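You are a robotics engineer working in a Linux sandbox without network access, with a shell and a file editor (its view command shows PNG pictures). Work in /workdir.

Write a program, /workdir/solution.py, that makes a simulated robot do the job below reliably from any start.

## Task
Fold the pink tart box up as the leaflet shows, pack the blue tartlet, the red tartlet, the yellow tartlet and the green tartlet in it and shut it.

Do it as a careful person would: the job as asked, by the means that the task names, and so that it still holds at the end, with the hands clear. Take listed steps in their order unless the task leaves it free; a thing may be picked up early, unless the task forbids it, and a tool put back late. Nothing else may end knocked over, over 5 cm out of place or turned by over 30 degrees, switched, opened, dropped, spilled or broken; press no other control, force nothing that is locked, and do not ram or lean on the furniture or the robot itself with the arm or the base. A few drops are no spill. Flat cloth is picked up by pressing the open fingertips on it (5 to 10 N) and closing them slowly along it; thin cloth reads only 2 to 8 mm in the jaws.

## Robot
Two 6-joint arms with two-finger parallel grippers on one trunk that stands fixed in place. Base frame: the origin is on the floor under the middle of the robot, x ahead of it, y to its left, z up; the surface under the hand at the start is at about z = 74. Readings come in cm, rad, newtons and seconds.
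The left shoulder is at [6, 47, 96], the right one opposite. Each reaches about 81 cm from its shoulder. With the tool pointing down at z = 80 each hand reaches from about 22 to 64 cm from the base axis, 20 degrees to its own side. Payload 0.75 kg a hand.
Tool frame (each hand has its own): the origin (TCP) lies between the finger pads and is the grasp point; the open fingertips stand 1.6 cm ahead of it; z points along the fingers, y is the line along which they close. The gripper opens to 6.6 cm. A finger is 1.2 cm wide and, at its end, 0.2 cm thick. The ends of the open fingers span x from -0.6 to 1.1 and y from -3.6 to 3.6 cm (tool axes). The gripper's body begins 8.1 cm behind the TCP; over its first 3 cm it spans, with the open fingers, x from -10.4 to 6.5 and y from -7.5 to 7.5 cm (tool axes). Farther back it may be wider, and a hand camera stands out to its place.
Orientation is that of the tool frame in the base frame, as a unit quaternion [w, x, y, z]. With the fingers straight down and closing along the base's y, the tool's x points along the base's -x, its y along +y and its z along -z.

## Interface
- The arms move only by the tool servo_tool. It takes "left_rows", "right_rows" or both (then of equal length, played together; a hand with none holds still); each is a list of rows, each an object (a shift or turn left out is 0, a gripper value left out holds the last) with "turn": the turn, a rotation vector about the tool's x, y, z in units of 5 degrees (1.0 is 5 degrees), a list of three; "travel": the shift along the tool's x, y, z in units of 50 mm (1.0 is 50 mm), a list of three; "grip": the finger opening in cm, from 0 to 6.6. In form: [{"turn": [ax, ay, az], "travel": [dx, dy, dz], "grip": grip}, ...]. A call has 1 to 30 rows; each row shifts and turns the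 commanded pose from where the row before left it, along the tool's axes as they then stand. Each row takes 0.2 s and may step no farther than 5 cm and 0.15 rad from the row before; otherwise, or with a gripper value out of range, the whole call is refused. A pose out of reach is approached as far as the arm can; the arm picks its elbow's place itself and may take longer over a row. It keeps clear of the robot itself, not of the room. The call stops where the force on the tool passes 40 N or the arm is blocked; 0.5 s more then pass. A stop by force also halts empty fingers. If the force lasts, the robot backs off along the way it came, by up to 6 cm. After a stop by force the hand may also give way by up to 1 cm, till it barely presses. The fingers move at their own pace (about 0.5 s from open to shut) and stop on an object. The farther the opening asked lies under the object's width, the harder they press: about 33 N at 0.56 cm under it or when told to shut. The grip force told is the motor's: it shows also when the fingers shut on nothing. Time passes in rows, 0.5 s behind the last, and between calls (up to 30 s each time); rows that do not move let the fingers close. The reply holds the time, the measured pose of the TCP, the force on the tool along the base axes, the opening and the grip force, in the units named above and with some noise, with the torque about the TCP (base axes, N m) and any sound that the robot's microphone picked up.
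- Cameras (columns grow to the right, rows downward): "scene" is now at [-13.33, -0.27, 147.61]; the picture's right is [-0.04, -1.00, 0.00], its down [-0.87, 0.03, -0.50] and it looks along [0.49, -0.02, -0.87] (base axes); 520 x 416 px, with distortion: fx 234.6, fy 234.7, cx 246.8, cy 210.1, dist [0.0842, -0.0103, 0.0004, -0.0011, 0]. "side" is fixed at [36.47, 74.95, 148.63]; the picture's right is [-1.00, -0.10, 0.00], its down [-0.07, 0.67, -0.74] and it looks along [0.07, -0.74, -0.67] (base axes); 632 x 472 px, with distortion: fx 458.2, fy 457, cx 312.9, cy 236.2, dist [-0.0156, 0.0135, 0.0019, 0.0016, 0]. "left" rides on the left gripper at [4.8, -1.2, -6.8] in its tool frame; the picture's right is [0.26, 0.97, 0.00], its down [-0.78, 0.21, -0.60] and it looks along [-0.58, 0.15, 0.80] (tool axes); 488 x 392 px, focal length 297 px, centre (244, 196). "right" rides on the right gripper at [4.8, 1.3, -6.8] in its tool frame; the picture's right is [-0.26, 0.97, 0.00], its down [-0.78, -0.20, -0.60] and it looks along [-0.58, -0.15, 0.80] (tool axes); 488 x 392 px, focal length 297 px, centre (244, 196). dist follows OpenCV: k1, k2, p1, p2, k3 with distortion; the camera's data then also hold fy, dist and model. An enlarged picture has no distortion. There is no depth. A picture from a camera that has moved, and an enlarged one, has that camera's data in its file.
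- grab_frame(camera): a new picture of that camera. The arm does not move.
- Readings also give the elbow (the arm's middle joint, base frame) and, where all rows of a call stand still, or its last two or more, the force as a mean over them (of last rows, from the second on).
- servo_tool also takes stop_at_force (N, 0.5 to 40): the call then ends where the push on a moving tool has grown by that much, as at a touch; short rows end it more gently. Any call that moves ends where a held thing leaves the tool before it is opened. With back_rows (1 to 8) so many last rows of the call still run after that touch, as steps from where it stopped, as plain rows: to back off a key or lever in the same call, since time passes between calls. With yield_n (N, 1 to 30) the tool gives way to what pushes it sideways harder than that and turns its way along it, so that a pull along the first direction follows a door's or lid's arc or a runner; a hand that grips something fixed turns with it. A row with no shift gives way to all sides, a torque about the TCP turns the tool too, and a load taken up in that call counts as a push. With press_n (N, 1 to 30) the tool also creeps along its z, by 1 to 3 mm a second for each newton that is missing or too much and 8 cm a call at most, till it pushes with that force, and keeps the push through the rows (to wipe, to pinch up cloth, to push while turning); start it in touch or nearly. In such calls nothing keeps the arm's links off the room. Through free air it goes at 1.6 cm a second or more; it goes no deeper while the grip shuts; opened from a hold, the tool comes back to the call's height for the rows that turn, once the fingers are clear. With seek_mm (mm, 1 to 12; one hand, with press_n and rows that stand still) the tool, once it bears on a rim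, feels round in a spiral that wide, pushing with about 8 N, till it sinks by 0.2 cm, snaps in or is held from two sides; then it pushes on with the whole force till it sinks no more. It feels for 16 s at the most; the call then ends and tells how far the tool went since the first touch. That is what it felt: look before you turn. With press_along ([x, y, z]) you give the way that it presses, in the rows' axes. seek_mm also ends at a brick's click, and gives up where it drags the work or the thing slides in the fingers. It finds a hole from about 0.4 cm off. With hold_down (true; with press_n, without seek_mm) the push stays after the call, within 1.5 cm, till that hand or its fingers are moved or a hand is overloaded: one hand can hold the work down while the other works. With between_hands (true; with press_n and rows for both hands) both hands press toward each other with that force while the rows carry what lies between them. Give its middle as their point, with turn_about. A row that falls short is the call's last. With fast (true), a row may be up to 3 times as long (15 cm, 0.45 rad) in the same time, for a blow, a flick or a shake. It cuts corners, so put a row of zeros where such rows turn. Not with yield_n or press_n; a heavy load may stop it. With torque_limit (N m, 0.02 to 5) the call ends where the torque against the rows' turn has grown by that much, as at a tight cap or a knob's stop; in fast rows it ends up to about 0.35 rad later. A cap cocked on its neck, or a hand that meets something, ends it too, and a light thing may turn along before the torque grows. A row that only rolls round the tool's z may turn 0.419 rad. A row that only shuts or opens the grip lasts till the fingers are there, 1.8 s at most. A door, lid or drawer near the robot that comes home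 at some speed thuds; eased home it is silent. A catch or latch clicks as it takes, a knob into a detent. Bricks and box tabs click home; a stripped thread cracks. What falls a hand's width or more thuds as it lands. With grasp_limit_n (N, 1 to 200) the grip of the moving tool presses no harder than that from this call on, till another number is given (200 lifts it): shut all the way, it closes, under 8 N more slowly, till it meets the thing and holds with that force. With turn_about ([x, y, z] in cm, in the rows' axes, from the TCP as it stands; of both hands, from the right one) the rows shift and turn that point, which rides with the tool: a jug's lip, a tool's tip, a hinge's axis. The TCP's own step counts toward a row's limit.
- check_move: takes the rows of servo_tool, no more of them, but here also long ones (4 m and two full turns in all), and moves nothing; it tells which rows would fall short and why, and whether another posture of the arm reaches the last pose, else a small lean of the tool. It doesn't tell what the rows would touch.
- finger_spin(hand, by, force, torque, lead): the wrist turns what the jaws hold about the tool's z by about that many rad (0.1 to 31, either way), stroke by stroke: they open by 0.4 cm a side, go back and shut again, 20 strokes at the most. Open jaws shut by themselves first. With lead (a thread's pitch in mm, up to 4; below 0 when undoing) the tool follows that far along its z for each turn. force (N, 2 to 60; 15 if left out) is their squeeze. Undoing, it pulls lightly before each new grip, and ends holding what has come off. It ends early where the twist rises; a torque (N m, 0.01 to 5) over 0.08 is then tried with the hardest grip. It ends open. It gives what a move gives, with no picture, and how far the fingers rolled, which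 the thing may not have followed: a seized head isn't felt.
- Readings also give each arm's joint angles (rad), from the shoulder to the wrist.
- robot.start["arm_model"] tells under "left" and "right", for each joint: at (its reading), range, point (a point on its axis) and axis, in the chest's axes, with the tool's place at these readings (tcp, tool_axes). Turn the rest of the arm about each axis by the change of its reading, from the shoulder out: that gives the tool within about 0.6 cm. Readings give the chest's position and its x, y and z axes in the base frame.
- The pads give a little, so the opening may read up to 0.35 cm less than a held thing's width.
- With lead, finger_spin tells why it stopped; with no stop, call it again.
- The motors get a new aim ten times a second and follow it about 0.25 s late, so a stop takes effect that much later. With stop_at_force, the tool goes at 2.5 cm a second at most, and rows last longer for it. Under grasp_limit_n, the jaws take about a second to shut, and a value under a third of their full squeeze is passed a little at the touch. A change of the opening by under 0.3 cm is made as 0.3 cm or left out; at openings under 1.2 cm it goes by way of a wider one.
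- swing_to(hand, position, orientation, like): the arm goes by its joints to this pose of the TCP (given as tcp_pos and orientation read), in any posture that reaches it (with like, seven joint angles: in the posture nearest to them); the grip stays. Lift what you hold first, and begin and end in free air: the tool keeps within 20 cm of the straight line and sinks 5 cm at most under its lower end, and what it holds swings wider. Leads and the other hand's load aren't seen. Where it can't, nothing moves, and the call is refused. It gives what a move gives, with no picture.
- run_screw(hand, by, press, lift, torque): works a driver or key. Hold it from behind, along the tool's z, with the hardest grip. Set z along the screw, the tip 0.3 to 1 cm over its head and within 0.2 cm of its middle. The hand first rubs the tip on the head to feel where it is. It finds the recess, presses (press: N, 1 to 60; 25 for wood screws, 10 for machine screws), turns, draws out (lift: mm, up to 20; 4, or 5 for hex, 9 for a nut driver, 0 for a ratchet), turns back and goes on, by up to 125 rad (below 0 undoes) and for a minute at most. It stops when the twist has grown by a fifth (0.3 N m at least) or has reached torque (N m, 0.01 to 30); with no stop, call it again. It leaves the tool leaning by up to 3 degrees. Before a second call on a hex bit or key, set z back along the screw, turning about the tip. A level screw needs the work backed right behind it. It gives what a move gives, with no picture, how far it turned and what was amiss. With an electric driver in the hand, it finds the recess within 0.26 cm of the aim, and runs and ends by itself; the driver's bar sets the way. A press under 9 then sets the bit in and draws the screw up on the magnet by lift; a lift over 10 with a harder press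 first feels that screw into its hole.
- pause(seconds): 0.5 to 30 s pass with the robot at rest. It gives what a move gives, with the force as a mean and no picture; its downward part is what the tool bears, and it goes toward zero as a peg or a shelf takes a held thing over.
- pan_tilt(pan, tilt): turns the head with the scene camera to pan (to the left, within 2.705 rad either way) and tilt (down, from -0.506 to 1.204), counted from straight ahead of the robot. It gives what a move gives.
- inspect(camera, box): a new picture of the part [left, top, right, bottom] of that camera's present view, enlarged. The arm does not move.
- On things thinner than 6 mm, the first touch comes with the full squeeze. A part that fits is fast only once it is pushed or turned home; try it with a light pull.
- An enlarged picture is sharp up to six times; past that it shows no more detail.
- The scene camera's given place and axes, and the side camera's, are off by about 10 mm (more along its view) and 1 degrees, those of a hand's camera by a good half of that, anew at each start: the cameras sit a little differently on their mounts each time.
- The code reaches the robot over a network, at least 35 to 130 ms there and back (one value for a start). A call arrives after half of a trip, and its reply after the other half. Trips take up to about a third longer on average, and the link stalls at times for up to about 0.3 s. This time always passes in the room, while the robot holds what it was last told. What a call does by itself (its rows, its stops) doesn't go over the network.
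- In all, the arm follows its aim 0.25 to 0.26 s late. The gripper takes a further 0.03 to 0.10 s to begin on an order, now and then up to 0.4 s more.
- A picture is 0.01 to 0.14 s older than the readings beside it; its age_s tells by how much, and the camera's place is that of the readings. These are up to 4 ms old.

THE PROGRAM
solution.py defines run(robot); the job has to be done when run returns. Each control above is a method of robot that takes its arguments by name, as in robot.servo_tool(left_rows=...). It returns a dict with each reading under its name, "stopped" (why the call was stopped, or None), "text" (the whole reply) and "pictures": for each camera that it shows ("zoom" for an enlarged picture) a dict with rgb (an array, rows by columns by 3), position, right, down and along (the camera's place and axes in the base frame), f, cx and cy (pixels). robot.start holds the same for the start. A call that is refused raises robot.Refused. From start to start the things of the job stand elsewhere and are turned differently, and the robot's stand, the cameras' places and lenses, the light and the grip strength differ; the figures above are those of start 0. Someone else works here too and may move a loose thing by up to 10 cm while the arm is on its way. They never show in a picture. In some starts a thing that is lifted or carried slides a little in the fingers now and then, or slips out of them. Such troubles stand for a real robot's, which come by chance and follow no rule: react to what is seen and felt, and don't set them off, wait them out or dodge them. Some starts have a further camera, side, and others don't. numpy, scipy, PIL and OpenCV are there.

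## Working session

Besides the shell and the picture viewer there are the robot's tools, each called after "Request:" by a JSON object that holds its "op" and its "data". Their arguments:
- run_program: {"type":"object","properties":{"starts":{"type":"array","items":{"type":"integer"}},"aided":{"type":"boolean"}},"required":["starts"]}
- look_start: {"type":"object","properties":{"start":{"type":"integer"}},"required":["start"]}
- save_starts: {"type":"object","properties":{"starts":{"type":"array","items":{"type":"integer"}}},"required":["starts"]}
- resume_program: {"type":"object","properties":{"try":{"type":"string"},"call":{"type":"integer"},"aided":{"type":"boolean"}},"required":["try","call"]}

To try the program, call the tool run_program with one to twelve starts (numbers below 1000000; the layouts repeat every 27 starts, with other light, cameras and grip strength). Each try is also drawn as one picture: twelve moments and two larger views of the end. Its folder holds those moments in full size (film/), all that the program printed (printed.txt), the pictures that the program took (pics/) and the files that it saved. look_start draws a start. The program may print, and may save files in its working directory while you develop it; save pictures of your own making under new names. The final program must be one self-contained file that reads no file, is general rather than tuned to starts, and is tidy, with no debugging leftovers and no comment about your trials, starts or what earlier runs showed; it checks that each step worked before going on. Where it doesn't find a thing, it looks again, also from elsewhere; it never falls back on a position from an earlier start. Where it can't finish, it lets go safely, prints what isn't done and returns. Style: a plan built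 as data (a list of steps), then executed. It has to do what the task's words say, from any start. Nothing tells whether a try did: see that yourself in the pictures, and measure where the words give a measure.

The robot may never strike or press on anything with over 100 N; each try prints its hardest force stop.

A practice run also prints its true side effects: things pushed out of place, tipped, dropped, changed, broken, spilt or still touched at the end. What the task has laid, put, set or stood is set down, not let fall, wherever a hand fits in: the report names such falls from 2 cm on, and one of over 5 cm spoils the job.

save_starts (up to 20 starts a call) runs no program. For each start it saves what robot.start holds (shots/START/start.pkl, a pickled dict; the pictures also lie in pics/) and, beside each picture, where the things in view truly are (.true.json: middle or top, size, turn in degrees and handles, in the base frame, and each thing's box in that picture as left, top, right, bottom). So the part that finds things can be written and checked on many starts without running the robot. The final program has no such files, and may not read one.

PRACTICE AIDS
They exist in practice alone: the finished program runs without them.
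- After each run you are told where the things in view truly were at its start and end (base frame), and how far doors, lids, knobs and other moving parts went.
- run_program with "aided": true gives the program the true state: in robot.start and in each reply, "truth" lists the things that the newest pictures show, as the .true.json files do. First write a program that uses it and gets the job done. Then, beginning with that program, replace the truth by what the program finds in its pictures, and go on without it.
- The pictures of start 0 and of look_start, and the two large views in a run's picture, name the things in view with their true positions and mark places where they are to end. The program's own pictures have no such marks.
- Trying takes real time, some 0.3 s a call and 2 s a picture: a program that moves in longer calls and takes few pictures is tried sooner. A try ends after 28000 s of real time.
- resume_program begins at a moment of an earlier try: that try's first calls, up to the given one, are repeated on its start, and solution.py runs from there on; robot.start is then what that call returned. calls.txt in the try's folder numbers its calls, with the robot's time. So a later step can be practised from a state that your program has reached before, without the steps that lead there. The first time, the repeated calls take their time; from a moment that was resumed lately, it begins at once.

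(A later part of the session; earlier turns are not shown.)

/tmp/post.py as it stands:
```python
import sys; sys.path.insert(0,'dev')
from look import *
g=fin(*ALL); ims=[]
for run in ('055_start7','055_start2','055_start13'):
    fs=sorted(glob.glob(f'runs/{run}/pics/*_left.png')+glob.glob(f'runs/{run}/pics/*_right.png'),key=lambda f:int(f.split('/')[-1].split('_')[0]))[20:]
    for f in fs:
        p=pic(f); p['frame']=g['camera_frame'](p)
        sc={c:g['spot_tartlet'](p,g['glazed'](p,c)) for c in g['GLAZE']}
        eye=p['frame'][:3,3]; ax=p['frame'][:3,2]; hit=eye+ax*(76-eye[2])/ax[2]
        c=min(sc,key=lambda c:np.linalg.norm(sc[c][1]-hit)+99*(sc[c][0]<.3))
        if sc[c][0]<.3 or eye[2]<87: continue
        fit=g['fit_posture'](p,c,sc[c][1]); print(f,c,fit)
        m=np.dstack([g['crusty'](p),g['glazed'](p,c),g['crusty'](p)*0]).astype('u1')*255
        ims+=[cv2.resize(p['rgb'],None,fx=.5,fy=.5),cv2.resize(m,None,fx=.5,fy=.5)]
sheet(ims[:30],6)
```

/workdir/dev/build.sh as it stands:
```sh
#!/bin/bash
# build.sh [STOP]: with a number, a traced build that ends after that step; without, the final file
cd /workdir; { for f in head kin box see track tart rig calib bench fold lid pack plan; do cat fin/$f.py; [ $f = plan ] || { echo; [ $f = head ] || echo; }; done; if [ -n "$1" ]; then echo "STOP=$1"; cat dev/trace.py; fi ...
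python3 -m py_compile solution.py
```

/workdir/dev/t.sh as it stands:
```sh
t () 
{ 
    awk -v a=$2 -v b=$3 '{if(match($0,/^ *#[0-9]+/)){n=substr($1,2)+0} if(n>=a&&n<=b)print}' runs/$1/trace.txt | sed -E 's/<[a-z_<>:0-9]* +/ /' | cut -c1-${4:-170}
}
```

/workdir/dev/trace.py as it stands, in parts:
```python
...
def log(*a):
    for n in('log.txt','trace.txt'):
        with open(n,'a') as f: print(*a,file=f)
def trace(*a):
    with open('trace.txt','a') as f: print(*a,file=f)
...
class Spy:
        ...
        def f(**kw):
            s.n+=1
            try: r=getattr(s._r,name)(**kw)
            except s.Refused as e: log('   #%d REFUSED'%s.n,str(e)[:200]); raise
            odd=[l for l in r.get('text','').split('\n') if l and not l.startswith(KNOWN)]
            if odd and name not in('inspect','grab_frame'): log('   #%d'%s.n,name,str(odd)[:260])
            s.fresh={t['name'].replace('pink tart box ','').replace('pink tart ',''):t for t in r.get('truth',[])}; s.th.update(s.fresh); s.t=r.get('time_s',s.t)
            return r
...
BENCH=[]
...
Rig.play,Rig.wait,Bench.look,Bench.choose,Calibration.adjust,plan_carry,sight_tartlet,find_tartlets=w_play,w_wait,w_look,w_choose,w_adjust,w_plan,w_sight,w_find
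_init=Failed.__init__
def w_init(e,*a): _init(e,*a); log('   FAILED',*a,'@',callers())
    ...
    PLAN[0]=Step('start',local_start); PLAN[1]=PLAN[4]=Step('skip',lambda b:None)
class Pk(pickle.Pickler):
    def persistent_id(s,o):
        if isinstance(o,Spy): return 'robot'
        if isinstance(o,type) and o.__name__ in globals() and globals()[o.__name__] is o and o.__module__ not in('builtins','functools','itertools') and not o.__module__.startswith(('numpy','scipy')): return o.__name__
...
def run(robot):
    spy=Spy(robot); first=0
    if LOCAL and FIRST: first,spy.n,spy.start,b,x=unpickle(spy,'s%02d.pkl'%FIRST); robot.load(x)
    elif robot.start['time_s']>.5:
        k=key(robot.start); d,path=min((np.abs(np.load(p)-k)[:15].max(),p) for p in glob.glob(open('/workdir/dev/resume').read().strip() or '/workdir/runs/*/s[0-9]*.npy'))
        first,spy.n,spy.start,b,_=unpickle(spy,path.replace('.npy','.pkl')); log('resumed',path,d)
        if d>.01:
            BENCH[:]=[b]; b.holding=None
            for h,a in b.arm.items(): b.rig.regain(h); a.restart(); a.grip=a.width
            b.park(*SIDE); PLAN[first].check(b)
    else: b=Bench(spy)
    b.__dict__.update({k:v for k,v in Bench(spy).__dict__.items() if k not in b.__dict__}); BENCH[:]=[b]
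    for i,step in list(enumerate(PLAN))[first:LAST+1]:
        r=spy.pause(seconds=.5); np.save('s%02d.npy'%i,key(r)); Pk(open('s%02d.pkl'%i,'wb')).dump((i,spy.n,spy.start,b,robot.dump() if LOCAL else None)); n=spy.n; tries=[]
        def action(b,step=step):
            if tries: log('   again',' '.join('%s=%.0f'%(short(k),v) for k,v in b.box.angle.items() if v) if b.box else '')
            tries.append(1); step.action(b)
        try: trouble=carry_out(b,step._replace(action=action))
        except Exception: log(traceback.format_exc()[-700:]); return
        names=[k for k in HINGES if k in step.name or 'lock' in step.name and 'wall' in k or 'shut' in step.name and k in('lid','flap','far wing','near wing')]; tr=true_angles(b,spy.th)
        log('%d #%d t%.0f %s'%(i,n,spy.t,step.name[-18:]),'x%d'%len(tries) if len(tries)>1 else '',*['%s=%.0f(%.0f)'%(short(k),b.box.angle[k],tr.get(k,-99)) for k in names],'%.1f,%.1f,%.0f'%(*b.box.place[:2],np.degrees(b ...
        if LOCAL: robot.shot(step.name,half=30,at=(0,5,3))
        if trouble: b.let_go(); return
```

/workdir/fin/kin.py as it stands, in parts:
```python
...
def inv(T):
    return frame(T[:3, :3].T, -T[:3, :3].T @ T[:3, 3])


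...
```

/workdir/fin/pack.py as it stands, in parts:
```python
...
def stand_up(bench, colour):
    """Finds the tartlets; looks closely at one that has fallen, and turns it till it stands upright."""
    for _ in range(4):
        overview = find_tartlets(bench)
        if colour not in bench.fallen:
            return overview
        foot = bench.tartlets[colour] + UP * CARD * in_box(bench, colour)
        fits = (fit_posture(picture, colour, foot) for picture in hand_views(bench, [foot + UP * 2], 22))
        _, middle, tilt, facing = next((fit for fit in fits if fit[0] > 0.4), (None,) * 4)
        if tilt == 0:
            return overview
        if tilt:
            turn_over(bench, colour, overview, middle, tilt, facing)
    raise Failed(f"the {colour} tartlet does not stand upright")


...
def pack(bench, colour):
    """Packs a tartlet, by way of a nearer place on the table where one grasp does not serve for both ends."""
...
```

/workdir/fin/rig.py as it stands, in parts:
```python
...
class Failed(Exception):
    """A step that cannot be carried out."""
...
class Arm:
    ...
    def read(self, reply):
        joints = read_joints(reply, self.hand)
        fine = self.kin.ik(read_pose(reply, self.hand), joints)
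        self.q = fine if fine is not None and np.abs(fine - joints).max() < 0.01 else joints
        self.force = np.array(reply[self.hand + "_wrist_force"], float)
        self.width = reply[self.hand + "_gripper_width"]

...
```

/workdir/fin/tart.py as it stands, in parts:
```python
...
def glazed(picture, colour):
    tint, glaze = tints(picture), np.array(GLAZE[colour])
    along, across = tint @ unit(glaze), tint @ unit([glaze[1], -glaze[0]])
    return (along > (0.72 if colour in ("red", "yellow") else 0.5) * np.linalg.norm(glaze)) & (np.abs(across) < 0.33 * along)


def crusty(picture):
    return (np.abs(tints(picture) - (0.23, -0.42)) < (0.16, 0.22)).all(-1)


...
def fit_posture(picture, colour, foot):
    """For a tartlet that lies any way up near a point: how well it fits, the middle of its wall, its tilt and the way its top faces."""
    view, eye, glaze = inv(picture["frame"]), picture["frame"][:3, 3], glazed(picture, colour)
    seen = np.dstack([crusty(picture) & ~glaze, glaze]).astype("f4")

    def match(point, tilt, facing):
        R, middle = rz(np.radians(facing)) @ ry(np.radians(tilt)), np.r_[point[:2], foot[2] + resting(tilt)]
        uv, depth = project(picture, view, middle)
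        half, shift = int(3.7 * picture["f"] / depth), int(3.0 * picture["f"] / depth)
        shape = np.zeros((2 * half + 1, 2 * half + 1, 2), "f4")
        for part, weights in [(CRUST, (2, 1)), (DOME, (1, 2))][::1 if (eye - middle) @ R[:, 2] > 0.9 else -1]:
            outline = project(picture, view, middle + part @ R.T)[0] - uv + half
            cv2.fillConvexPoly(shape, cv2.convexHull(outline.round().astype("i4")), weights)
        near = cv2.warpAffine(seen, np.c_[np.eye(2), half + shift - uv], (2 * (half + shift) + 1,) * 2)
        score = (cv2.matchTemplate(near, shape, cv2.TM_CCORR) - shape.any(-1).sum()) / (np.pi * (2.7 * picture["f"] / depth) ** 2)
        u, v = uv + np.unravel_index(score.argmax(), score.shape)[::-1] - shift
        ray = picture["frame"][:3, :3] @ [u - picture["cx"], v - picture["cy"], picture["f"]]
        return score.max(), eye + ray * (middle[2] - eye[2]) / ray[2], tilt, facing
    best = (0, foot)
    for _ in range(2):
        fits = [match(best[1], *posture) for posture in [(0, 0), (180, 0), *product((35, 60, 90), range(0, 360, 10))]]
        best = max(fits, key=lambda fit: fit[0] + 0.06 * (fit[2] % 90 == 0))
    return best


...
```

View /workdir/pics/t.png

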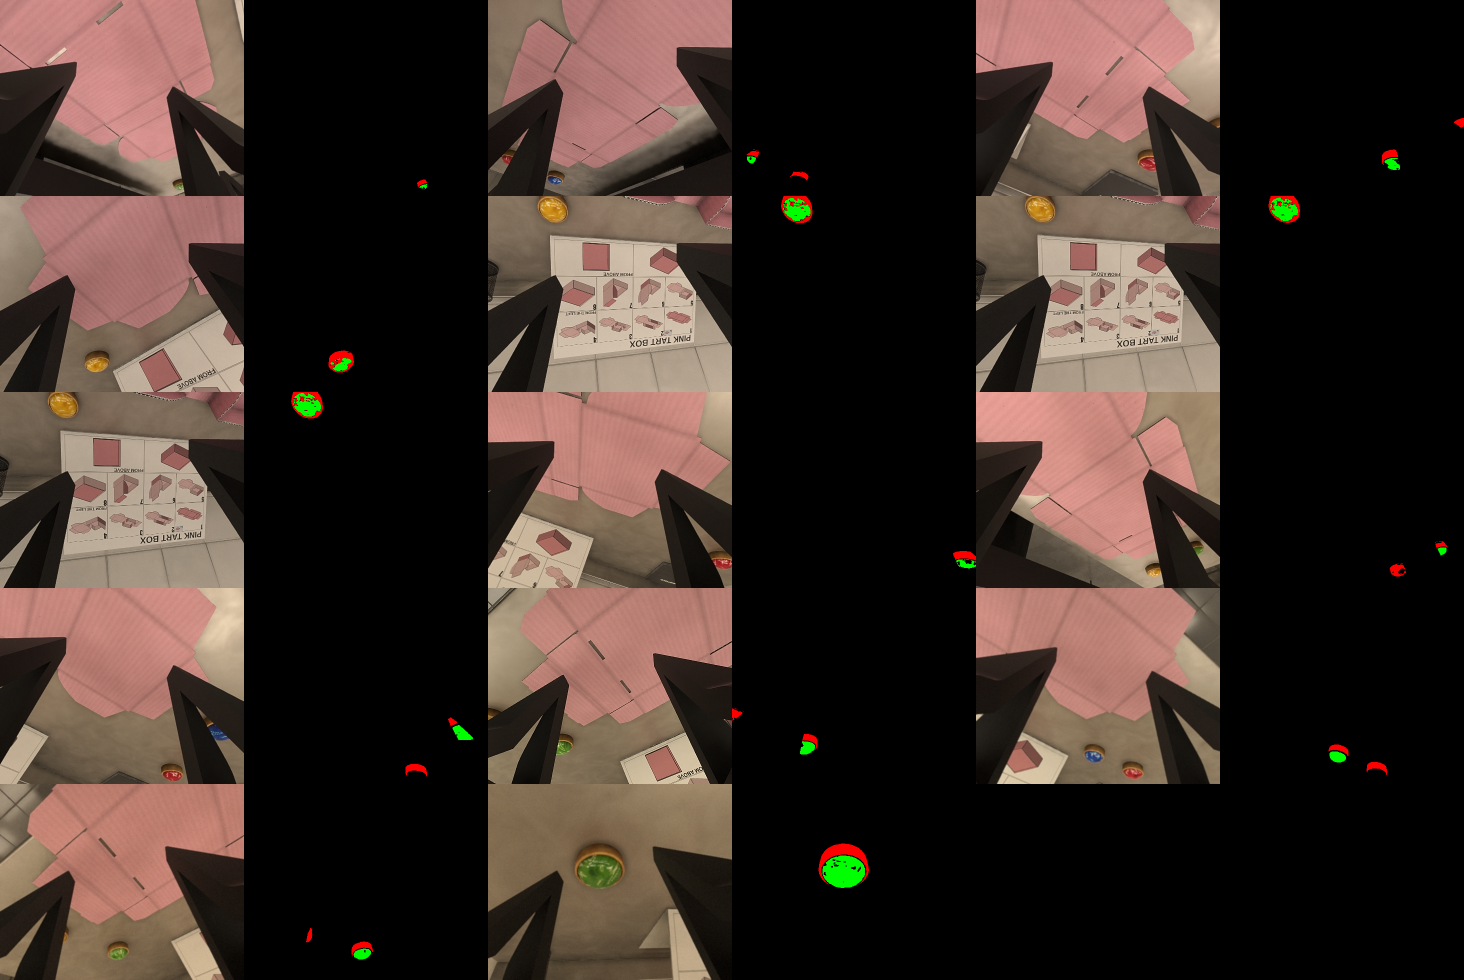

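```bash
cd /workdir; python3 - <<'EOF'
import re
p='fin/tart.py'; s=open(p).read()
s=s.replace('''    view, eye, glaze = inv(picture["frame"]), picture["frame"][:3, 3], glazed(picture, colour)
    seen = np.dstack([crusty(picture) & ~glaze, glaze]).astype("f4")
''','''    view, eye, glaze = inv(picture["frame"]), picture["frame"][:3, 3], glazed(picture, colour)
    whole, glaze = (cv2.morphologyEx(mask.astype("f4"), cv2.MORPH_CLOSE, np.ones((9, 9))) for mask in (crusty(picture) | glaze, glaze))
    seen = np.dstack([whole - glaze, glaze])
''')
open(p,'w').write(s)
p='fin/pack.py'; s=open(p).read()
s=s.replace("if fit[0] > 0.4)","if fit[0] > 0.25)")
open(p,'w').write(s)
p='dev/trace.py'; s=open(p).read()
s=s.replace("""            BENCH[:]=[b]; b.holding=None
""","""            BENCH[:]=[b]; b.holding=None; b.fallen=set(open('/workdir/dev/fallen').read().split())
""")
s=s.replace("""_init=Failed.__init__""","""_post,_turn=fit_posture,turning
def w_post(p,c,foot):
    t=time.process_time(); f=_post(p,c,foot); log('   posture',c,'%.2f'%f[0],*f[1:],'%.0fs'%(time.process_time()-t),str(BENCH[0].rig.robot.th.get(c+' tartlet'))[:200]); return f
fit_posture=w_post
_init=Failed.__init__""")
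open(p,'w').write(s)
EOF
echo red > dev/fallen; echo /workdir/runs/055_start7/s17.npy > dev/resume; python3 /tmp/post.py; dev/build.sh 17
```

```text
runs/055_start7/pics/144_left.png green (np.float64(-0.14857704545201336), array([ 29.39, -38.97,  76.2 ]), 35, 190)
runs/055_start7/pics/145_right.png red (np.float64(-0.10261266461279857), array([51.41, 28.13, 76.2 ]), 35, 150)
runs/055_start7/pics/147_left.png red (np.float64(0.14642323212500286), array([50.95, 30.91, 74.9 ]), 0, 0)
runs/055_start7/pics/148_right.png yellow (np.float64(0.887462697083307), array([ 53.26, -36.58,  74.9 ]), 0, 0)
runs/055_start7/pics/605_right.png yellow (np.float64(0.9210040763934302), array([ 51.86, -35.72,  74.9 ]), 0, 0)
runs/055_start7/pics/626_right.png yellow (np.float64(0.9062455361995712), array([ 51.88, -35.77,  74.9 ]), 0, 0)
runs/055_start7/pics/648_right.png yellow (np.float64(0.8429849908944779), array([ 51.92, -35.79,  74.9 ]), 0, 0)
runs/055_start2/pics/149_left.png red (np.float64(0.37613076509411475), array([52.98, 45.07, 74.9 ]), 0, 0)
runs/055_start2/pics/152_left.png green (np.float64(0.06044733384634511), array([ 50.51, -37.95,  74.9 ]), 0, 0)
runs/055_start2/pics/156_left.png blue (np.float64(-0.3344543709727167), array([37.31, 35.71, 76.7 ]), 90, 160)
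runs/055_start2/pics/157_right.png green (np.float64(0.13549511077480172), array([ 50.51, -31.91,  74.9 ]), 0, 0)
runs/055_start13/pics/129_left.png blue (np.float64(0.7865069734740142), array([63.73, 30.55, 74.9 ]), 0, 0)
runs/055_start13/pics/130_right.png green (np.float64(0.7687230947318081), array([ 60.74, -28.09,  74.9 ]), 0, 0)
runs/055_start13/pics/587_right.png green (np.float64(0.781133109806468), array([ 59.74, -26.97,  74.9 ]), 0, 0)
```

Request:
{"op": "resume_program", "data": {"try": "055_start7", "call": 542, "aided": true}}

```text
start 7: the program ran to its end; ended at 1125 s after 61 calls; force stops 0; side effects: none; picture: runs/056_start7/film.png
truly, at the start (base frame, cm): pink tart box middle [32.3, -4.8, 74.1], turned 168.0 degrees; blue tartlet middle [28.4, 22.9, 75.4], turned -155.0 degrees; pink tart box inside top [32.2, -5.0, 74.3], turned 168.0 degrees; red tartlet middle [56.6, 16.4, 75.4], turned 98.0 degrees; yellow tartlet middle [52.8, -35.3, 75.4], turned -115.0 degrees; green tartlet middle [28.9, -51.6, 75.4], turned -130.0 degrees; pink tart box front wall middle [34.5, 6.0, 74.1], turned to -0.0 degrees (shut 90.0, open 0.0); pink tart box wall top middle [35.2, 9.1, 74.1], turned to -0.0 degrees (shut 90.0, open 0.0); pink tart box inner wall middle [35.8, 12.2, 74.1], turned to -0.0 degrees (shut 90.0, open 0.0); pink tart box left front ear middle [45.2, 3.5, 74.1], turned to -0.0 degrees (shut 90.0, open 0.0); pink tart box right front ear middle [23.7, 8.0, 74.1], turned to -0.0 degrees (shut 90.0, open 0.0); pink tart box left side middle [43.1, -7.0, 74.1], turned to -0.0 degrees (shut 90.0, open 0.0); pink tart box right side middle [21.5, -2.5, 74.1], turned to -0.0 degrees (shut 90.0, open 0.0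); pink tart box back wall middle [30.0, -15.6, 74.1], turned to -0.0 degrees (shut 90.0, open 0.0); pink tart box left back ear middle [40.8, -17.6, 74.1], turned to 0.0 degrees (shut 90.0, open 0.0); pink tart box right back ear middle [19.3, -13.1, 74.1], turned to 0.0 degrees (shut 90.0, open 0.0)
truly, at the end (base frame, cm): pink tart box middle [39.7, 2.8, 74.1], turned 178.0 degrees; blue tartlet middle [36.6, -1.3, 75.7], turned 84.0 degrees; pink tart box inside top [39.7, 2.6, 74.3], turned 178.0 degrees; red tartlet middle [42.2, -1.0, 75.7], turned 92.0 degrees; yellow tartlet middle [52.8, -35.3, 75.4], turned -115.0 degrees; green tartlet middle [28.9, -51.6, 75.4], turned -130.0 degrees; pink tart box lid flap middle [38.9, -27.6, 76.2], turned to 57.6 degrees (shut 90.0, open 0.0); pink tart box right lid wing middle [31.7, -18.8, 76.3], turned to 96.8 degrees (shut 90.0, open 0.0); pink tart box lid middle [39.1, -18.7, 74.2], turned to -0.0 degrees (shut 90.0, open 0.0); pink tart box left lid wing middle [46.5, -19.2, 76.3], turned to 98.9 degrees (shut 90.0, open 0.0); pink tart box wall top middle [39.9, 10.7, 79.9], turned to 88.1 degrees (shut 90.0, open 0.0); pink tart box right front ear middle [34.7, 10.8, 77.0], turned to 89.6 degrees (shut 90.0, open 0.0); pink tart box front wall middle [39.9, 11.0, 77.0], turned to 89.5 degrees (shut 90.0, open 0.0); pink tart box inner wall middle [39.9, 10.3, 77.1], turned to 91.2 degrees (shut 90.0, open 0.0); pink tart box left front ear middle [45.1, 10.5, 77.0], turned to 89.6 degrees (shut 90.0, open 0.0); pink tart box back wall middle [39.4, -8.2, 74.1], turned to 0.0 degrees (shut 90.0, open 0.0)
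truly, parts that move: pink tart box front wall turns from 90 (shut) to 0 (open) degrees: -0 at the start, -0.2 to 90.5 on the way, 89.5 at the end; pink tart box wall top turns from 90 (shut) to 0 (open) degrees: -0 at the start, -2.6 to 89.5 on the way, 88.1 at the end; pink tart box inner wall turns from 90 (shut) to 0 (open) degrees: -0 at the start, -0 to 126.9 on the way, 91.2 at the end; pink tart box left front ear turns from 90 (shut) to 0 (open) degrees: -0 at the start, -70.9 to 153.3 on the way, 89.6 at the end; pink tart box right front ear turns from 90 (shut) to 0 (open) degrees: -0 at the start, -33.5 to 155.9 on the way, 89.6 at the end; pink tart box left side turns from 90 (shut) to 0 (open) degrees: -0 at the start, -0 to 158.7 on the way, 89.4 at the end; pink tart box right side turns from 90 (shut) to 0 (open) degrees: -0 at the start, -0 to 148.2 on the way, 89.1 at the end; pink tart box back wall turns from 90 (shut) to 0 (open) degrees: -0 at the start, -0.2 to 0.3 on the way, 0 at the end
```

```bash
cd /workdir; cat runs/056_start7/log.txt | cut -c1-300; . dev/t.sh; t 056_start7 0 9999 190; ls runs/056_start7/pics
```

```text
resumed /workdir/runs/055_start7/s17.npy 0.2569999999999997
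   posture red 0.55 [47.93 28.98 76.7 ] 90 50 1s {'name': 'red tartlet', 'centre': [48.4, 29.7, 76.7], 'size': [5.4, 5.4, 2.9], 'yaw': 143.0, 'tilt': 90, 'foot_top_z': [73.0, 80.3]}
   posture red 0.88 [42.68 30.75 74.9 ] 0 0 1s {'name': 'red tartlet', 'centre': [43.0, 31.0, 75.4], 'size': [5.4, 5.4, 2.9], 'yaw': 112.0, 'tilt': 0, 'foot_top_z': [74.0, 76.9]}
   plan red [42.25 30.75] 1.16 left 10 0 10 [42.48 -1.54] 1s
17 #533 t1125 ck the red tartlet  39.5,2.8,179 
resumed /workdir/runs/055_start7/s17.npy 0.2569999999999997
#532 look 39.5,2.8,178.6 v230/4 err -0.21,0.02,0.6  WRONG wt=84(88) iw=96(91) 0.3s
   tartlets {'b': array([-0.35,  0.05]), 'y': array([-0.3,  0.8]), 'g': array([-0.15,  0.6 ]), 'r': array([-0.15, -0.2 ])}
#535 look 39.5,2.8,178.7 v230/3 err -0.22,0.02,0.7  WRONG wt=84(88) iw=96(91) 0.3s
   tartlets {'b': array([-0.35,  0.05]), 'y': array([-0.3,  0.8]), 'g': array([-0.15,  0.6 ]), 'r': array([-0.15, -0.2 ])}
#536 travel:944 L 3.0,-27.1,12.4 e-0.3,-0.7,-1.0 g6.60 P0 F10 | wt=88 frw=90 ffe=90 iw=91 nfe=90 flap=58 fs=89 ns=89 nw=97 box=39.7,2.8,178 blu=36.6,-1.3,75.7 red=48.4,29.7,76.7 t90 yel=52.8
#538 travel:944 L -7.9,-38.7,22.7 e0.2,0.1,0.2 g6.60 P0 F8 | fw=99 
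   posture red 0.55 [47.93 28.98 76.7 ] 90 50 1s {'name': 'red tartlet', 'centre': [48.4, 29.7, 76.7], 'size': [5.4, 5.4, 2.9], 'yaw': 143.0, 'tilt': 90, 'foot_top_z': [73.0, 80.3]}
#539 travel:944 L 7.3,-26.4,11.8 e-0.3,-0.3,-1.0 g6.60 P0 F11 |  
#540 hover:971 L 7.4,-26.3,5.9 e-0.2,-0.2,-0.8 g6.60 P0 F4 |  
#541 settle:717 L 7.4,-26.2,6.0 e-0.2,-0.1,-0.8 g6.60 P0 F10 |  
#542 settle:717 L 7.3,-26.4,6.3 e-0.3,-0.3,-0.5 g6.60 P0 F5 |  
#543 settle:717 L 7.6,-25.9,6.7 e-0.0,0.1,-0.1 g6.60 P0 F4 |  
#544 close_on:1590 L 7.5,-25.9,2.4 e-0.0,0.1,0.2 g6.60 P0 F7 |  
#545 settle:717 L 7.7,-26.1,2.1 e0.1,-0.1,-0.2 g6.60 P0 F9 |  
#546 settle:717 L 7.6,-26.1,2.1 e-0.0,-0.0,-0.1 g6.60 P0 F5 |  
#547 settle:717 L 7.3,-26.1,2.1 e-0.3,-0.0,-0.1 g6.60 P0 F8 |  
#548 close_on:1592 L 7.3,-26.1,2.2 e-0.3,-0.0,-0.1 g5.15 P0 F4 | red=48.3,29.9,76.7 t90 
#549 turn_over:1679 L 2.9,-28.5,3.5 e-0.1,0.0,0.1 g5.15 P0 F3 | red=43.2,31.2,78.8 t20 
#550 settle:717 L 3.1,-28.5,3.3 e0.0,-0.0,-0.0 g5.15 P0 F4 | red=43.3,31.2,78.7 t19 
#551 turn_over:1681 L 2.9,-28.5,1.2 e-0.1,-0.0,-0.2 g5.15 P0 F7 | red=43.1,31.2,76.5 t20 
#552 turn_over:1682 L 2.9,-28.4,7.4 e-0.1,0.1,0.0 g6.60 P0 F4 | red=43.0,31.0,75.4 
#553 rise:930 L 3.0,-28.2,12.9 e-0.0,0.2,0.1 g6.60 P0 F5 |  
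#554 travel:944 L -8.1,-38.8,22.9 e0.0,-0.1,0.4 g6.60 P0 F7 |  
#556 look 39.5,2.8,178.7 v229/4 err -0.22,0.03,0.7  WRONG wt=84(88) iw=96(91) 0.3s
   tartlets {'b': array([-0.35,  0.05]), 'y': array([-0.3,  0.8]), 'g': array([-0.15,  0.6 ]), 'r': array([-0.75, -0.25])}
#557 travel:944 L -2.9,-27.9,13.2 e-0.2,-0.3,-0.2 g6.60 P0 F8 |  
#559 travel:944 L -8.1,-38.8,23.0 e0.0,-0.0,0.5 g6.60 P0 F5 |  
   posture red 0.88 [42.68 30.75 74.9 ] 0 0 1s {'name': 'red tartlet', 'centre': [43.0, 31.0, 75.4], 'size': [5.4, 5.4, 2.9], 'yaw': 112.0, 'tilt': 0, 'foot_top_z': [74.0, 76.9]}
   plan red [42.25 30.75] 1.16 left 10 0 10 [42.48 -1.54] 1s
#560 travel:944 L -2.4,-29.1,10.4 e-0.2,-0.4,-0.0 g6.60 P0 F6 |  
#561 hover:971 L -2.1,-28.9,5.2 e0.1,-0.1,0.2 g6.60 P0 F4 |  
   sight [42.8  30.82 74.  ] moved [0.55 0.07]
#563 take_tartlet:1606 L 2.3,-28.3,3.7 e-0.4,-0.3,-0.1 g6.60 P0 F6 |  
#564 settle:717 L 2.8,-28.2,3.8 e0.1,-0.1,-0.0 g6.60 P0 F6 |  
#565 settle:717 L 2.9,-28.0,4.1 e0.2,0.0,0.2 g6.60 P0 F9 |  
#566 settle:717 L 2.7,-28.0,3.9 e-0.0,0.1,0.0 g6.60 P0 F7 |  
   sight [42.72 30.78 74.  ] moved [-0.07 -0.04]
#568 close_on:1590 L 2.6,-27.9,0.4 e-0.1,0.1,-0.1 g6.60 P0 F4 |  
#569 settle:717 L 2.5,-28.0,0.5 e-0.2,0.1,-0.0 g6.60 P0 F8 |  
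#570 settle:717 L 2.7,-28.1,0.6 e0.0,-0.0,0.1 g6.60 P0 F3 |  
#571 close_on:1592 L 3.0,-28.1,0.7 e0.3,-0.1,0.2 g5.09 P0 F3 | red=43.1,31.1,75.5 
#572 carry_tartlet:1630 L 2.7,-28.3,4.1 e0.0,-0.2,-0.1 g5.08 P0 F5 | red=42.8,31.3,78.9 
#573 carry_tartlet:1630 L 2.8,-11.9,7.6 e-0.1,-0.0,-0.1 g5.08 P0 F8 | fbe=90 nbe=91 red=42.5,15.0,82.4 
#574 carry_tartlet:1630 L 3.0,4.2,7.5 e-0.2,-0.1,-0.3 g5.08 P0 F15 | red=42.4,-1.1,82.3 
#575 look 39.5,2.8,178.6 v210/4 err -0.21,0.01,0.6  WRONG wt=84(88) iw=96(91) 0.3s
#576 carry_tartlet:1636 L 2.9,4.2,7.5 e-0.2,-0.1,-0.3 g5.08 P0 F15 | red=42.4,-1.2,82.3 
#577 set_down:1616 L 2.9,4.2,3.8 e-0.2,-0.1,-0.1 g5.08 P0 F4 | red=42.3,-1.2,78.6 
#578 settle:717 L 2.9,4.0,3.2 e-0.2,-0.3,-0.7 g5.08 P0 F16 | red=42.3,-1.0,78.0 
#579 settle:717 L 3.0,4.0,3.2 e-0.1,-0.3,-0.7 g5.08 P0 F4 | red=42.4,-0.9,78.0 
#580 settle:717 L 3.0,4.2,3.6 e-0.1,-0.1,-0.3 g5.08 P0 F5 | red=42.4,-1.1,78.4 
#581 set_down:1618 L 2.8,4.1,0.9 e-0.3,-0.2,-0.0 g5.09 P0 F7 | red=42.2,-1.0,75.7 
#582 set_down:1619 L 2.9,4.1,0.7 e-0.2,-0.2,-0.2 g5.89 P0 F3 |  
#583 set_down:1620 L 3.1,4.4,8.6 e-0.1,0.0,-0.3 g5.89 P0 F7 |  
#584 rise:930 L 3.1,4.4,12.0 e-0.1,0.0,-0.4 g5.89 P0 F4 |  
#585 travel:944 L -8.0,-39.0,23.3 e0.2,-0.2,0.9 g5.89 P0 F6 |  
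#587 look 39.5,2.8,178.7 v230/3 err -0.20,0.03,0.7  WRONG wt=83(88) iw=97(91) 0.3s
   tartlets {'b': array([-0.35,  0.05]), 'r': array([-0.45,  0.  ]), 'y': array([-0.3,  0.8]), 'g': array([-0.15,  0.6 ])}
17 #533 t1125 ck the red tartlet  39.5,2.8,179 
604_zoom.json
604_zoom.png
605_zoom.json
605_zoom.png
607_zoom.json
607_zoom.png
608_zoom.json
608_zoom.png
610_left.json
610_left.png
628_zoom.json
628_zoom.png
629_zoom.json
629_zoom.png
631_left.json
631_left.png
635_left.json
635_left.png
641_left.json
641_left.png
649_zoom.json
649_zoom.png
660_zoom.json
660_zoom.png
661_zoom.json
661_zoom.png
```

```bash
cd /workdir; grep -h "^20 " runs/052_*/log.txt runs/055_*/log.txt; ls -d runs/052_*; . dev/t.sh; n=$(grep "^20 " runs/055_start2/log.txt | awk '{print substr($2,2)}'); t 055_start2 $n 9999 200
```

```text
20 #532 t1140 l and shut the lid  bw=88(88) lid=92(94) flap=88(85) fw=98(97) nw=90(90) 39.8,-3.3,362 
20 #628 t1322 l and shut the lid  bw=88(88) lid=92(93) flap=87(87) fw=99(98) nw=91(88) 39.3,-3.9,358 
20 #604 t1288 l and shut the lid  bw=88(88) lid=93(94) flap=87(86) fw=97(96) nw=92(90) 39.7,-3.7,359 
20 #624 t1304 l and shut the lid  bw=88(88) lid=94(94) flap=88(85) fw=100(99) nw=100(89) 40.1,-3.9,4 
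20 #591 t1282 l and shut the lid  bw=88(88) lid=94(94) flap=88(85) fw=98(97) nw=93(90) 39.9,-3.9,-0 
20 #592 t1319 l and shut the lid  bw=87(88) lid=95(94) flap=88(86) fw=95(95) nw=97(88) 40.4,3.3,176 
20 #542 t1183 l and shut the lid  bw=88(88) lid=94(94) flap=88(86) fw=100(98) nw=90(89) 39.7,-3.7,0 
20 #563 t1137 l and shut the lid  bw=88(88) lid=94(94) flap=88(86) fw=96(96) nw=94(90) 39.6,4.8,179 
20 #561 t1140 l and shut the lid  bw=88(88) lid=95(94) flap=88(86) fw=100(99) nw=90(89) 40.0,-3.9,3 
20 #530 t1096 l and shut the lid  bw=88(88) lid=92(93) flap=88(87) fw=100(99) nw=93(89) 39.2,-4.2,0 
20 #627 t1275 l and shut the lid  bw=88(88) lid=93(94) flap=87(86) fw=98(97) nw=94(89) 39.3,-3.9,359 
20 #591 t1218 l and shut the lid  bw=88(88) lid=95(94) flap=88(86) fw=99(98) nw=90(89) 39.6,-3.8,359 
20 #554 t1145 l and shut the lid  bw=88(88) lid=92(94) flap=87(85) fw=98(97) nw=92(89) 40.2,-4.0,-2 
20 #555 t1138 l and shut the lid  bw=88(88) lid=92(94) flap=88(86) fw=96(95) nw=92(89) 39.6,-4.0,2 
20 #760 t1585 l and shut the lid  bw=88(88) lid=94(94) flap=88(86) fw=97(96) nw=89(89) 40.2,-3.4,362 
20 #669 t1342 l and shut the lid  bw=88(88) lid=95(94) flap=88(86) fw=98(97) nw=91(90) 38.4,-3.2,361 
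20 #692 t1508 l and shut the lid  bw=88(88) lid=94(94) flap=88(85) fw=97(95) nw=89(88) 39.3,-4.1,0 
runs/052_start1
runs/052_start10
runs/052_start12
runs/052_start3
runs/052_start4
runs/052_start5
runs/052_start8
runs/052_start9
#761 look 39.9,-3.0,361.2 v218/9 err 0.18,0.73,0.2  WRONG wt=79(91) nfe=96(90) iw=97(88) ffe=94(90) 0.3s
#762 travel:900 R 0.2,-6.3,11.3 e0.2,-0.0,0.2 g4.93 P0 F6 |  
#763 hover:923 R 0.3,-6.2,9.6 e0.3,0.0,0.5 g4.93 P0 F4 |  
#764 look 39.9,-3.0,361.2 v210/7 err 0.18,0.74,0.2  WRONG wt=79(91) iw=97(88) ffe=94(90) nfe=96(90) 0.4s
#765 steady:1273 R 0.2,-6.3,7.5 e0.2,-0.0,0.4 g4.93 P0 F7 |  
#766 settle:673 R 0.2,-6.1,7.0 e0.2,0.1,-0.1 g4.93 P0 F3 |  
#767 settle:673 R 0.3,-6.3,7.9 e0.3,-0.1,0.8 g4.93 P0 F9 |  
#768 settle:673 R -0.1,-6.5,7.2 e-0.1,-0.3,0.1 g4.93 P0 F7 |  
#769 plant:928 R 0.1,-6.3,6.3 e0.1,-0.0,0.2 g4.91 P13 F31 | wt=93 iw=87 ffe=91 nfe=91 ns=90 
#770 look 39.9,-3.0,361.2 v206/6 err 0.18,0.75,0.2  WRONG wt=79(93) iw=98(87) nfe=96(91) 0.3s
   choose (-1, 90) [ 1.8  0.9 13.7  2.3  5.8  4.3 12.4 31.7]
#771 travel:900 L -7.2,21.9,15.3 e0.3,-0.5,0.9 g2.93 P0 F6 | wt=94 iw=86 box=39.7,-3.6,1 blu=42.8,-5.2,75.7 gre=42.8,1.1,75.7 
#772 hover:923 L -7.3,21.9,3.9 e0.2,-0.5,0.8 g2.93 P0 F3 |  
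#773 settle:673 L -7.5,22.4,3.2 e0.0,0.0,0.0 g2.93 P0 F2 |  
#774 lift_lid:1289 L -7.6,22.5,3.0 e-0.1,0.2,-0.1 g0.24 P0 F8 | nw=92 red=36.5,-5.4,75.7 yel=36.6,0.7,75.7 
#775 lift_lid:1290 L -7.4,11.7,13.3 e0.1,0.1,0.1 g0.24 P0 F15 | lid=27 box=39.8,-3.6,0 blu=42.9,-5.2,75.7 red=36.5,-5.3,75.7 yel=36.6,0.8,75.7 gre=42.9,1.1,75.7 
#776 lift_lid:1291 | nw=91 lid=28 yel=36.7,0.8,75.7 
#777 lift_lid:1293 L -7.5,19.9,8.5 e0.0,-0.2,0.5 g3.06 P0 F8 | nw=89 lid=12 red=36.6,-5.3,75.7 
#778 lift_lid:1294 L -7.2,17.6,14.1 e0.3,-0.1,0.6 g3.06 P0 F5 |  
#779 rise:886 L -7.4,17.5,20.2 e0.1,-0.2,0.7 g3.06 P0 F4 |  
#781 look 40.1,-2.9,360.9 v179/6 err 0.25,0.70,0.9 bw=18 lid=12 WRONG wt=79(94) iw=98(86) nfe=96(91) 3.8s
   choose None [ 2.   2.8  7.4  1.9  8.6  0.7 24.6 21.8]
#783 travel:900 L 0.2,34.4,20.6 e0.2,-0.1,0.5 g0.00 P0 F8 | gre=43.0,1.1,75.7 
#784 hover:923 L 0.6,34.5,2.7 e0.6,-0.0,0.1 g0.00 P0 F6 | ffe=90 
#785 stand_lid:1311 L 0.7,26.5,2.7 e0.7,0.0,0.2 g0.00 P0 F6 |  
#787 stand_lid:1313 L 0.4,4.7,17.5 e0.4,-0.2,0.2 g0.00 P1 F8 | lid=32 nfe=90 box=39.9,-3.6,0 blu=43.0,-5.2,75.7 
#788 stand_lid:1314 |  
#789 stand_lid:1315 L -0.4,5.1,10.7 e-0.4,-0.1,-0.5 g0.00 P2 F4 | lid=31 bw=90 
#790 stand_lid:1316 L -0.7,7.7,7.6 e-0.7,-0.3,-0.1 g6.60 P2 F4 | lid=28 
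#791 stand_lid:1317 L 0.3,6.1,6.9 e0.3,-0.1,-0.0 g6.18 P2 F9 | lid=54 
#792 stand_lid:1318 |  
#793 look 40.1,-2.9,361.0 v107/3 err 0.20,0.69,1.0 flap=56 WRONG wt=79(94) iw=98(86) nfe=96(90) 0.9s
#794 lay_lid:1332 R -0.2,-8.1,14.1 e-0.2,0.3,0.3 g4.93 P0 F4 | flap=57 box=39.8,-3.7,0 blu=42.9,-5.4,75.7 red=36.6,-5.4,75.7 yel=36.7,0.7,75.7 gre=43.0,1.0,75.7 
#795 lay_lid:1333 L -0.0,5.4,6.8 e-0.0,-0.6,0.0 g5.96 P4 F9 R -0.6,-5.8,10.0 e-0.6,0.3,0.0 g4.93 P2 F10 | flap=121 lid=58 box=39.9,-4.0,1 blu=43.0,-5.6,75.7 red=36.6,-5.7,75.7 yel=36.7,0.4,75.7 gre=43
#796 lay_lid:1334 L -0.5,5.0,6.2 e-0.5,-0.7,0.1 g5.94 P5 F9 R -0.9,-6.2,6.3 e-0.9,0.6,0.1 g4.93 P2 F8 | flap=125 lid=72 box=39.7,-4.0,1 blu=42.9,-5.6,75.7 red=36.5,-5.8,75.7 yel=36.5,0.3,75.7 gre=42.8
#797 lay_lid:1335 L -0.5,5.4,5.3 e-0.5,-0.3,-0.6 g5.70 P5 F8 R -0.4,-12.3,7.6 e-0.4,0.0,-0.2 g4.93 P0 F9 | bw=88 wt=93 lid=89 nbe=90 fbe=90 flap=90 box=39.8,-4.1,2 blu=43.0,-5.8,75.7 red=36.6,-6.0,75.
#798 lay_lid:1337 L -0.4,5.6,5.3 e-0.4,-0.1,-0.0 g5.70 P9 F17 | bw=89 lid=93 flap=87 
#799 lay_lid:1338 | box=39.9,-4.1,2 gre=42.9,0.7,75.7 
#800 lay_lid:1339 L 0.1,6.0,5.4 e0.1,0.1,-0.0 g6.29 P0 F12 | bw=88 lid=94 flap=86 red=36.7,-6.0,75.7 yel=36.7,0.2,75.7 
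#801 rise:886 L 0.1,5.9,23.0 e0.1,0.0,0.7 g6.29 P0 F3 R -0.1,-12.6,23.2 e-0.1,-0.3,-0.1 g4.93 P0 F4 |  
#802 travel:900 R -8.3,-38.5,22.7 e0.2,0.2,0.2 g4.93 P0 F7 | fw=96 
#803 travel:900 L -6.9,44.6,23.3 e0.1,-0.2,0.9 g6.29 P0 F6 |  
#804 lay_lid:1341 |  
#806 look 40.2,-3.4,362.1 v143/6 err 0.26,0.67,0.1 bw=88 lid=94 WRONG wt=79(93) nfe=96(90) iw=98(86) ffe=94(90) 4.0s
20 #760 t1585 l and shut the lid  bw=88(88) lid=94(94) flap=88(86) fw=97(96) nw=89(89) 40.2,-3.4,362 
```

```bash
cd /workdir; python3 - <<'EOF'
p='dev/trace.py'; s=open(p).read()
s=s.replace("b.fallen=set(open('/workdir/dev/fallen').read().split())","exec(open('/workdir/dev/hook').read(),globals(),dict(b=b))")
s=s.replace("""class Pk(""","""def inject(name):
    f=globals()[name]
    def once(*a,**k): globals()[name]=f; raise Failed('injected')
    globals()[name]=once
if 'INJECT' in os.environ: inject(os.environ['INJECT'])
class Pk(""")
open(p,'w').write(s)
EOF
rm dev/fallen; : > dev/hook; : > dev/resume; dev/build.sh 99; tail -25 dev/sim.py | cut -c1-220; time K=0.011 LOAD=.1 NOEW=1 BOX="(39.8,-4,0.026)" python3 dev/sim.py 25 | cut -c1-200
```

```text
        else: C=frame(np.c_[p['right'],p['down'],p['along']],p['position'])
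        return p,C
    def grab_frame(s,camera):
        s.n+=1; s.pics+=1; p,C=s.view(camera); H,W=p['rgb'].shape[:2]; s.go(.1)
        if ENV('SYN',0): p['rgb']=s.render(C,p['f'],p['cx'],p['cy'],W,H)[0]
        return {'pictures':{camera:p},'truth':s.truth(),'text':''}
    def inspect(s,camera,box):
        s.n+=1; s.pics+=1; p,C=s.view(camera); H,W=p['rgb'].shape[:2]; k=min(W/(box[2]-box[0]),H/(box[3]-box[1])); s.go(.1)
        p.update(f=p['f']*k,cx=(p['cx']-box[0])*k,cy=(p['cy']-box[1])*k)
        if ENV('SYN',0): p['rgb']=s.render(C,p['f'],p['cx'],p['cy'],W,H)[0]
        return {'pictures':{'zoom':p},'truth':s.truth(),'text':''}
    def dump(s): return [x.copy() for x in(s.d.qpos,s.d.qvel,s.m.qpos_spring,s.m.jnt_stiffness,s.m.dof_damping)],s.cmd,s.aim,s.g,s.locked,s.limit,s.d.time
    def load(s,x):
        (s.d.qpos[:],s.d.qvel[:],s.m.qpos_spring[:],k,c),s.cmd,s.aim,s.g,s.locked,s.limit,s.d.time=x
        for n in s.tarts:
            if ENV('NOTART',0): s.d.joint(n).qpos[0]=s.tarts[n][0]/100+.6
        if s.locked: s.m.jnt_stiffness[k>5]=k[k>5]; s.m.dof_damping[:]=np.maximum(c,s.m.dof_damping)
    def sheet(s,cols=4):
        if s.frames:
            F=s.frames[-12:]; cols=min(cols,len(F)); F+=[F[0]*0]*(-len(F)%cols); cv2.imwrite('/workdir/pics/t.png',np.vstack([np.hstack(F[i:i+cols]) for i in range(0,len(F),cols)])[...,::-1])
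if __name__=='__main__':
    import time; n=int(sys.argv[1]); seed=int(sys.argv[2]) if sys.argv[2:] else 0
    w=f'/tmp/sim{n}_{seed}'; os.makedirs(w,exist_ok=True); os.chdir(w); open('log.txt','w'); open('trace.txt','w'); t=time.time(); r=Sim(n,seed); os.environ['LOCAL']='1'
    try: runpy.run_path('/workdir/solution.py')['run'](r)
    finally: r.sheet(); print(open('log.txt').read(),end=''); print('== sim',n,'time',round(r.d.time),'calls',r.n,'pics',r.pics,'real',round(time.time()-t))
0 #1 t7 start  39.8,-4.0,2 
1 #5 t7 skip  39.8,-4.0,2 
   plan blue [40.7 36.2] 0.95 left 0 0 0 [41. 41.] 1s
   plan red [49.4 30.6] 0.92 left 0 0 0 [51. 37.] 1s
2 #6 t52 ets out of the way  39.8,-4.0,2 
3 #40 t76 y the blank square  39.8,-4.0,2 
4 #55 t77 skip  39.8,-4.0,2 
5 #56 t126 ld up the far side  fs=93(93) 39.6,-4.1,1 
6 #87 t167 d up the near side  ns=90(90) 39.7,-4.1,1 
7 #109 t198  the far front ear  ffe=90(90) 39.7,-4.1,1 
8 #124 t230 the near front ear  nfe=88(88) 39.7,-4.0,1 
9 #139 t286 n the far back ear  fbe=91(91) 39.6,-3.9,1 
10 #164 t318  the near back ear  nbe=88(88) 39.6,-3.9,1 
11 #179 t386  up the front wall  frw=36(36) 39.6,-4.0,1 
   #218 servo_tool ['heard: a click']
12 #208 t438  and lock its tabs  frw=90(90) wt=90(90) iw=90(90) bw=0(0) 39.6,-3.9,1 
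13 #233 t522 rease the far wing  fw=93(93) 40.1,-2.2,2 
14 #276 t565 ease the near wing  nw=96(96) 40.1,-2.3,2 
15 #300 t610 crease the flap  flap=57(57) 40.0,-2.4,1 
   plan blue [41.1 41. ] 1.14 left 20 40 0 [43.17 -4.69] 1s
16 #324 t652 k the blue tartlet  40.0,-2.8,2 
   plan red [51. 37.] 1.05 left 10 0 30 [36.97 -4.91] 1s
17 #346 t682 ck the red tartlet  39.9,-2.8,2 
   plan yellow [ 31.8 -40.3] 1.18 right 10 60 70 [36.65  1.39] 0s
18 #365 t712 the yellow tartlet  39.8,-2.8,2 
   plan green [ 42.1 -41.3] 1.13 right 20 40 -10 [42.73  1.62] 0s
19 #385 t742  the green tartlet  39.8,-2.9,2 
   again ns=91 nfe=88 nbe=88 fs=93 ffe=90 fbe=91 frw=90 wt=90 iw=90 bw=51 lid=39 flap=63 nw=96 fw=93
   again ns=91 nfe=88 nbe=88 fs=93 ffe=90 fbe=90 frw=90 wt=90 iw=90 bw=52 lid=48 flap=63 nw=96 fw=93
20 #404 t1015 l and shut the lid x3 bw=88(88) lid=90(90) flap=88(88) fw=93(93) nw=96(96) 41.9,-7.9,-6 
== sim 25 time 1015 calls 507 pics 0 real 170
real	2m50.680s
user	2m50.519s
sys	0m0.163s
```

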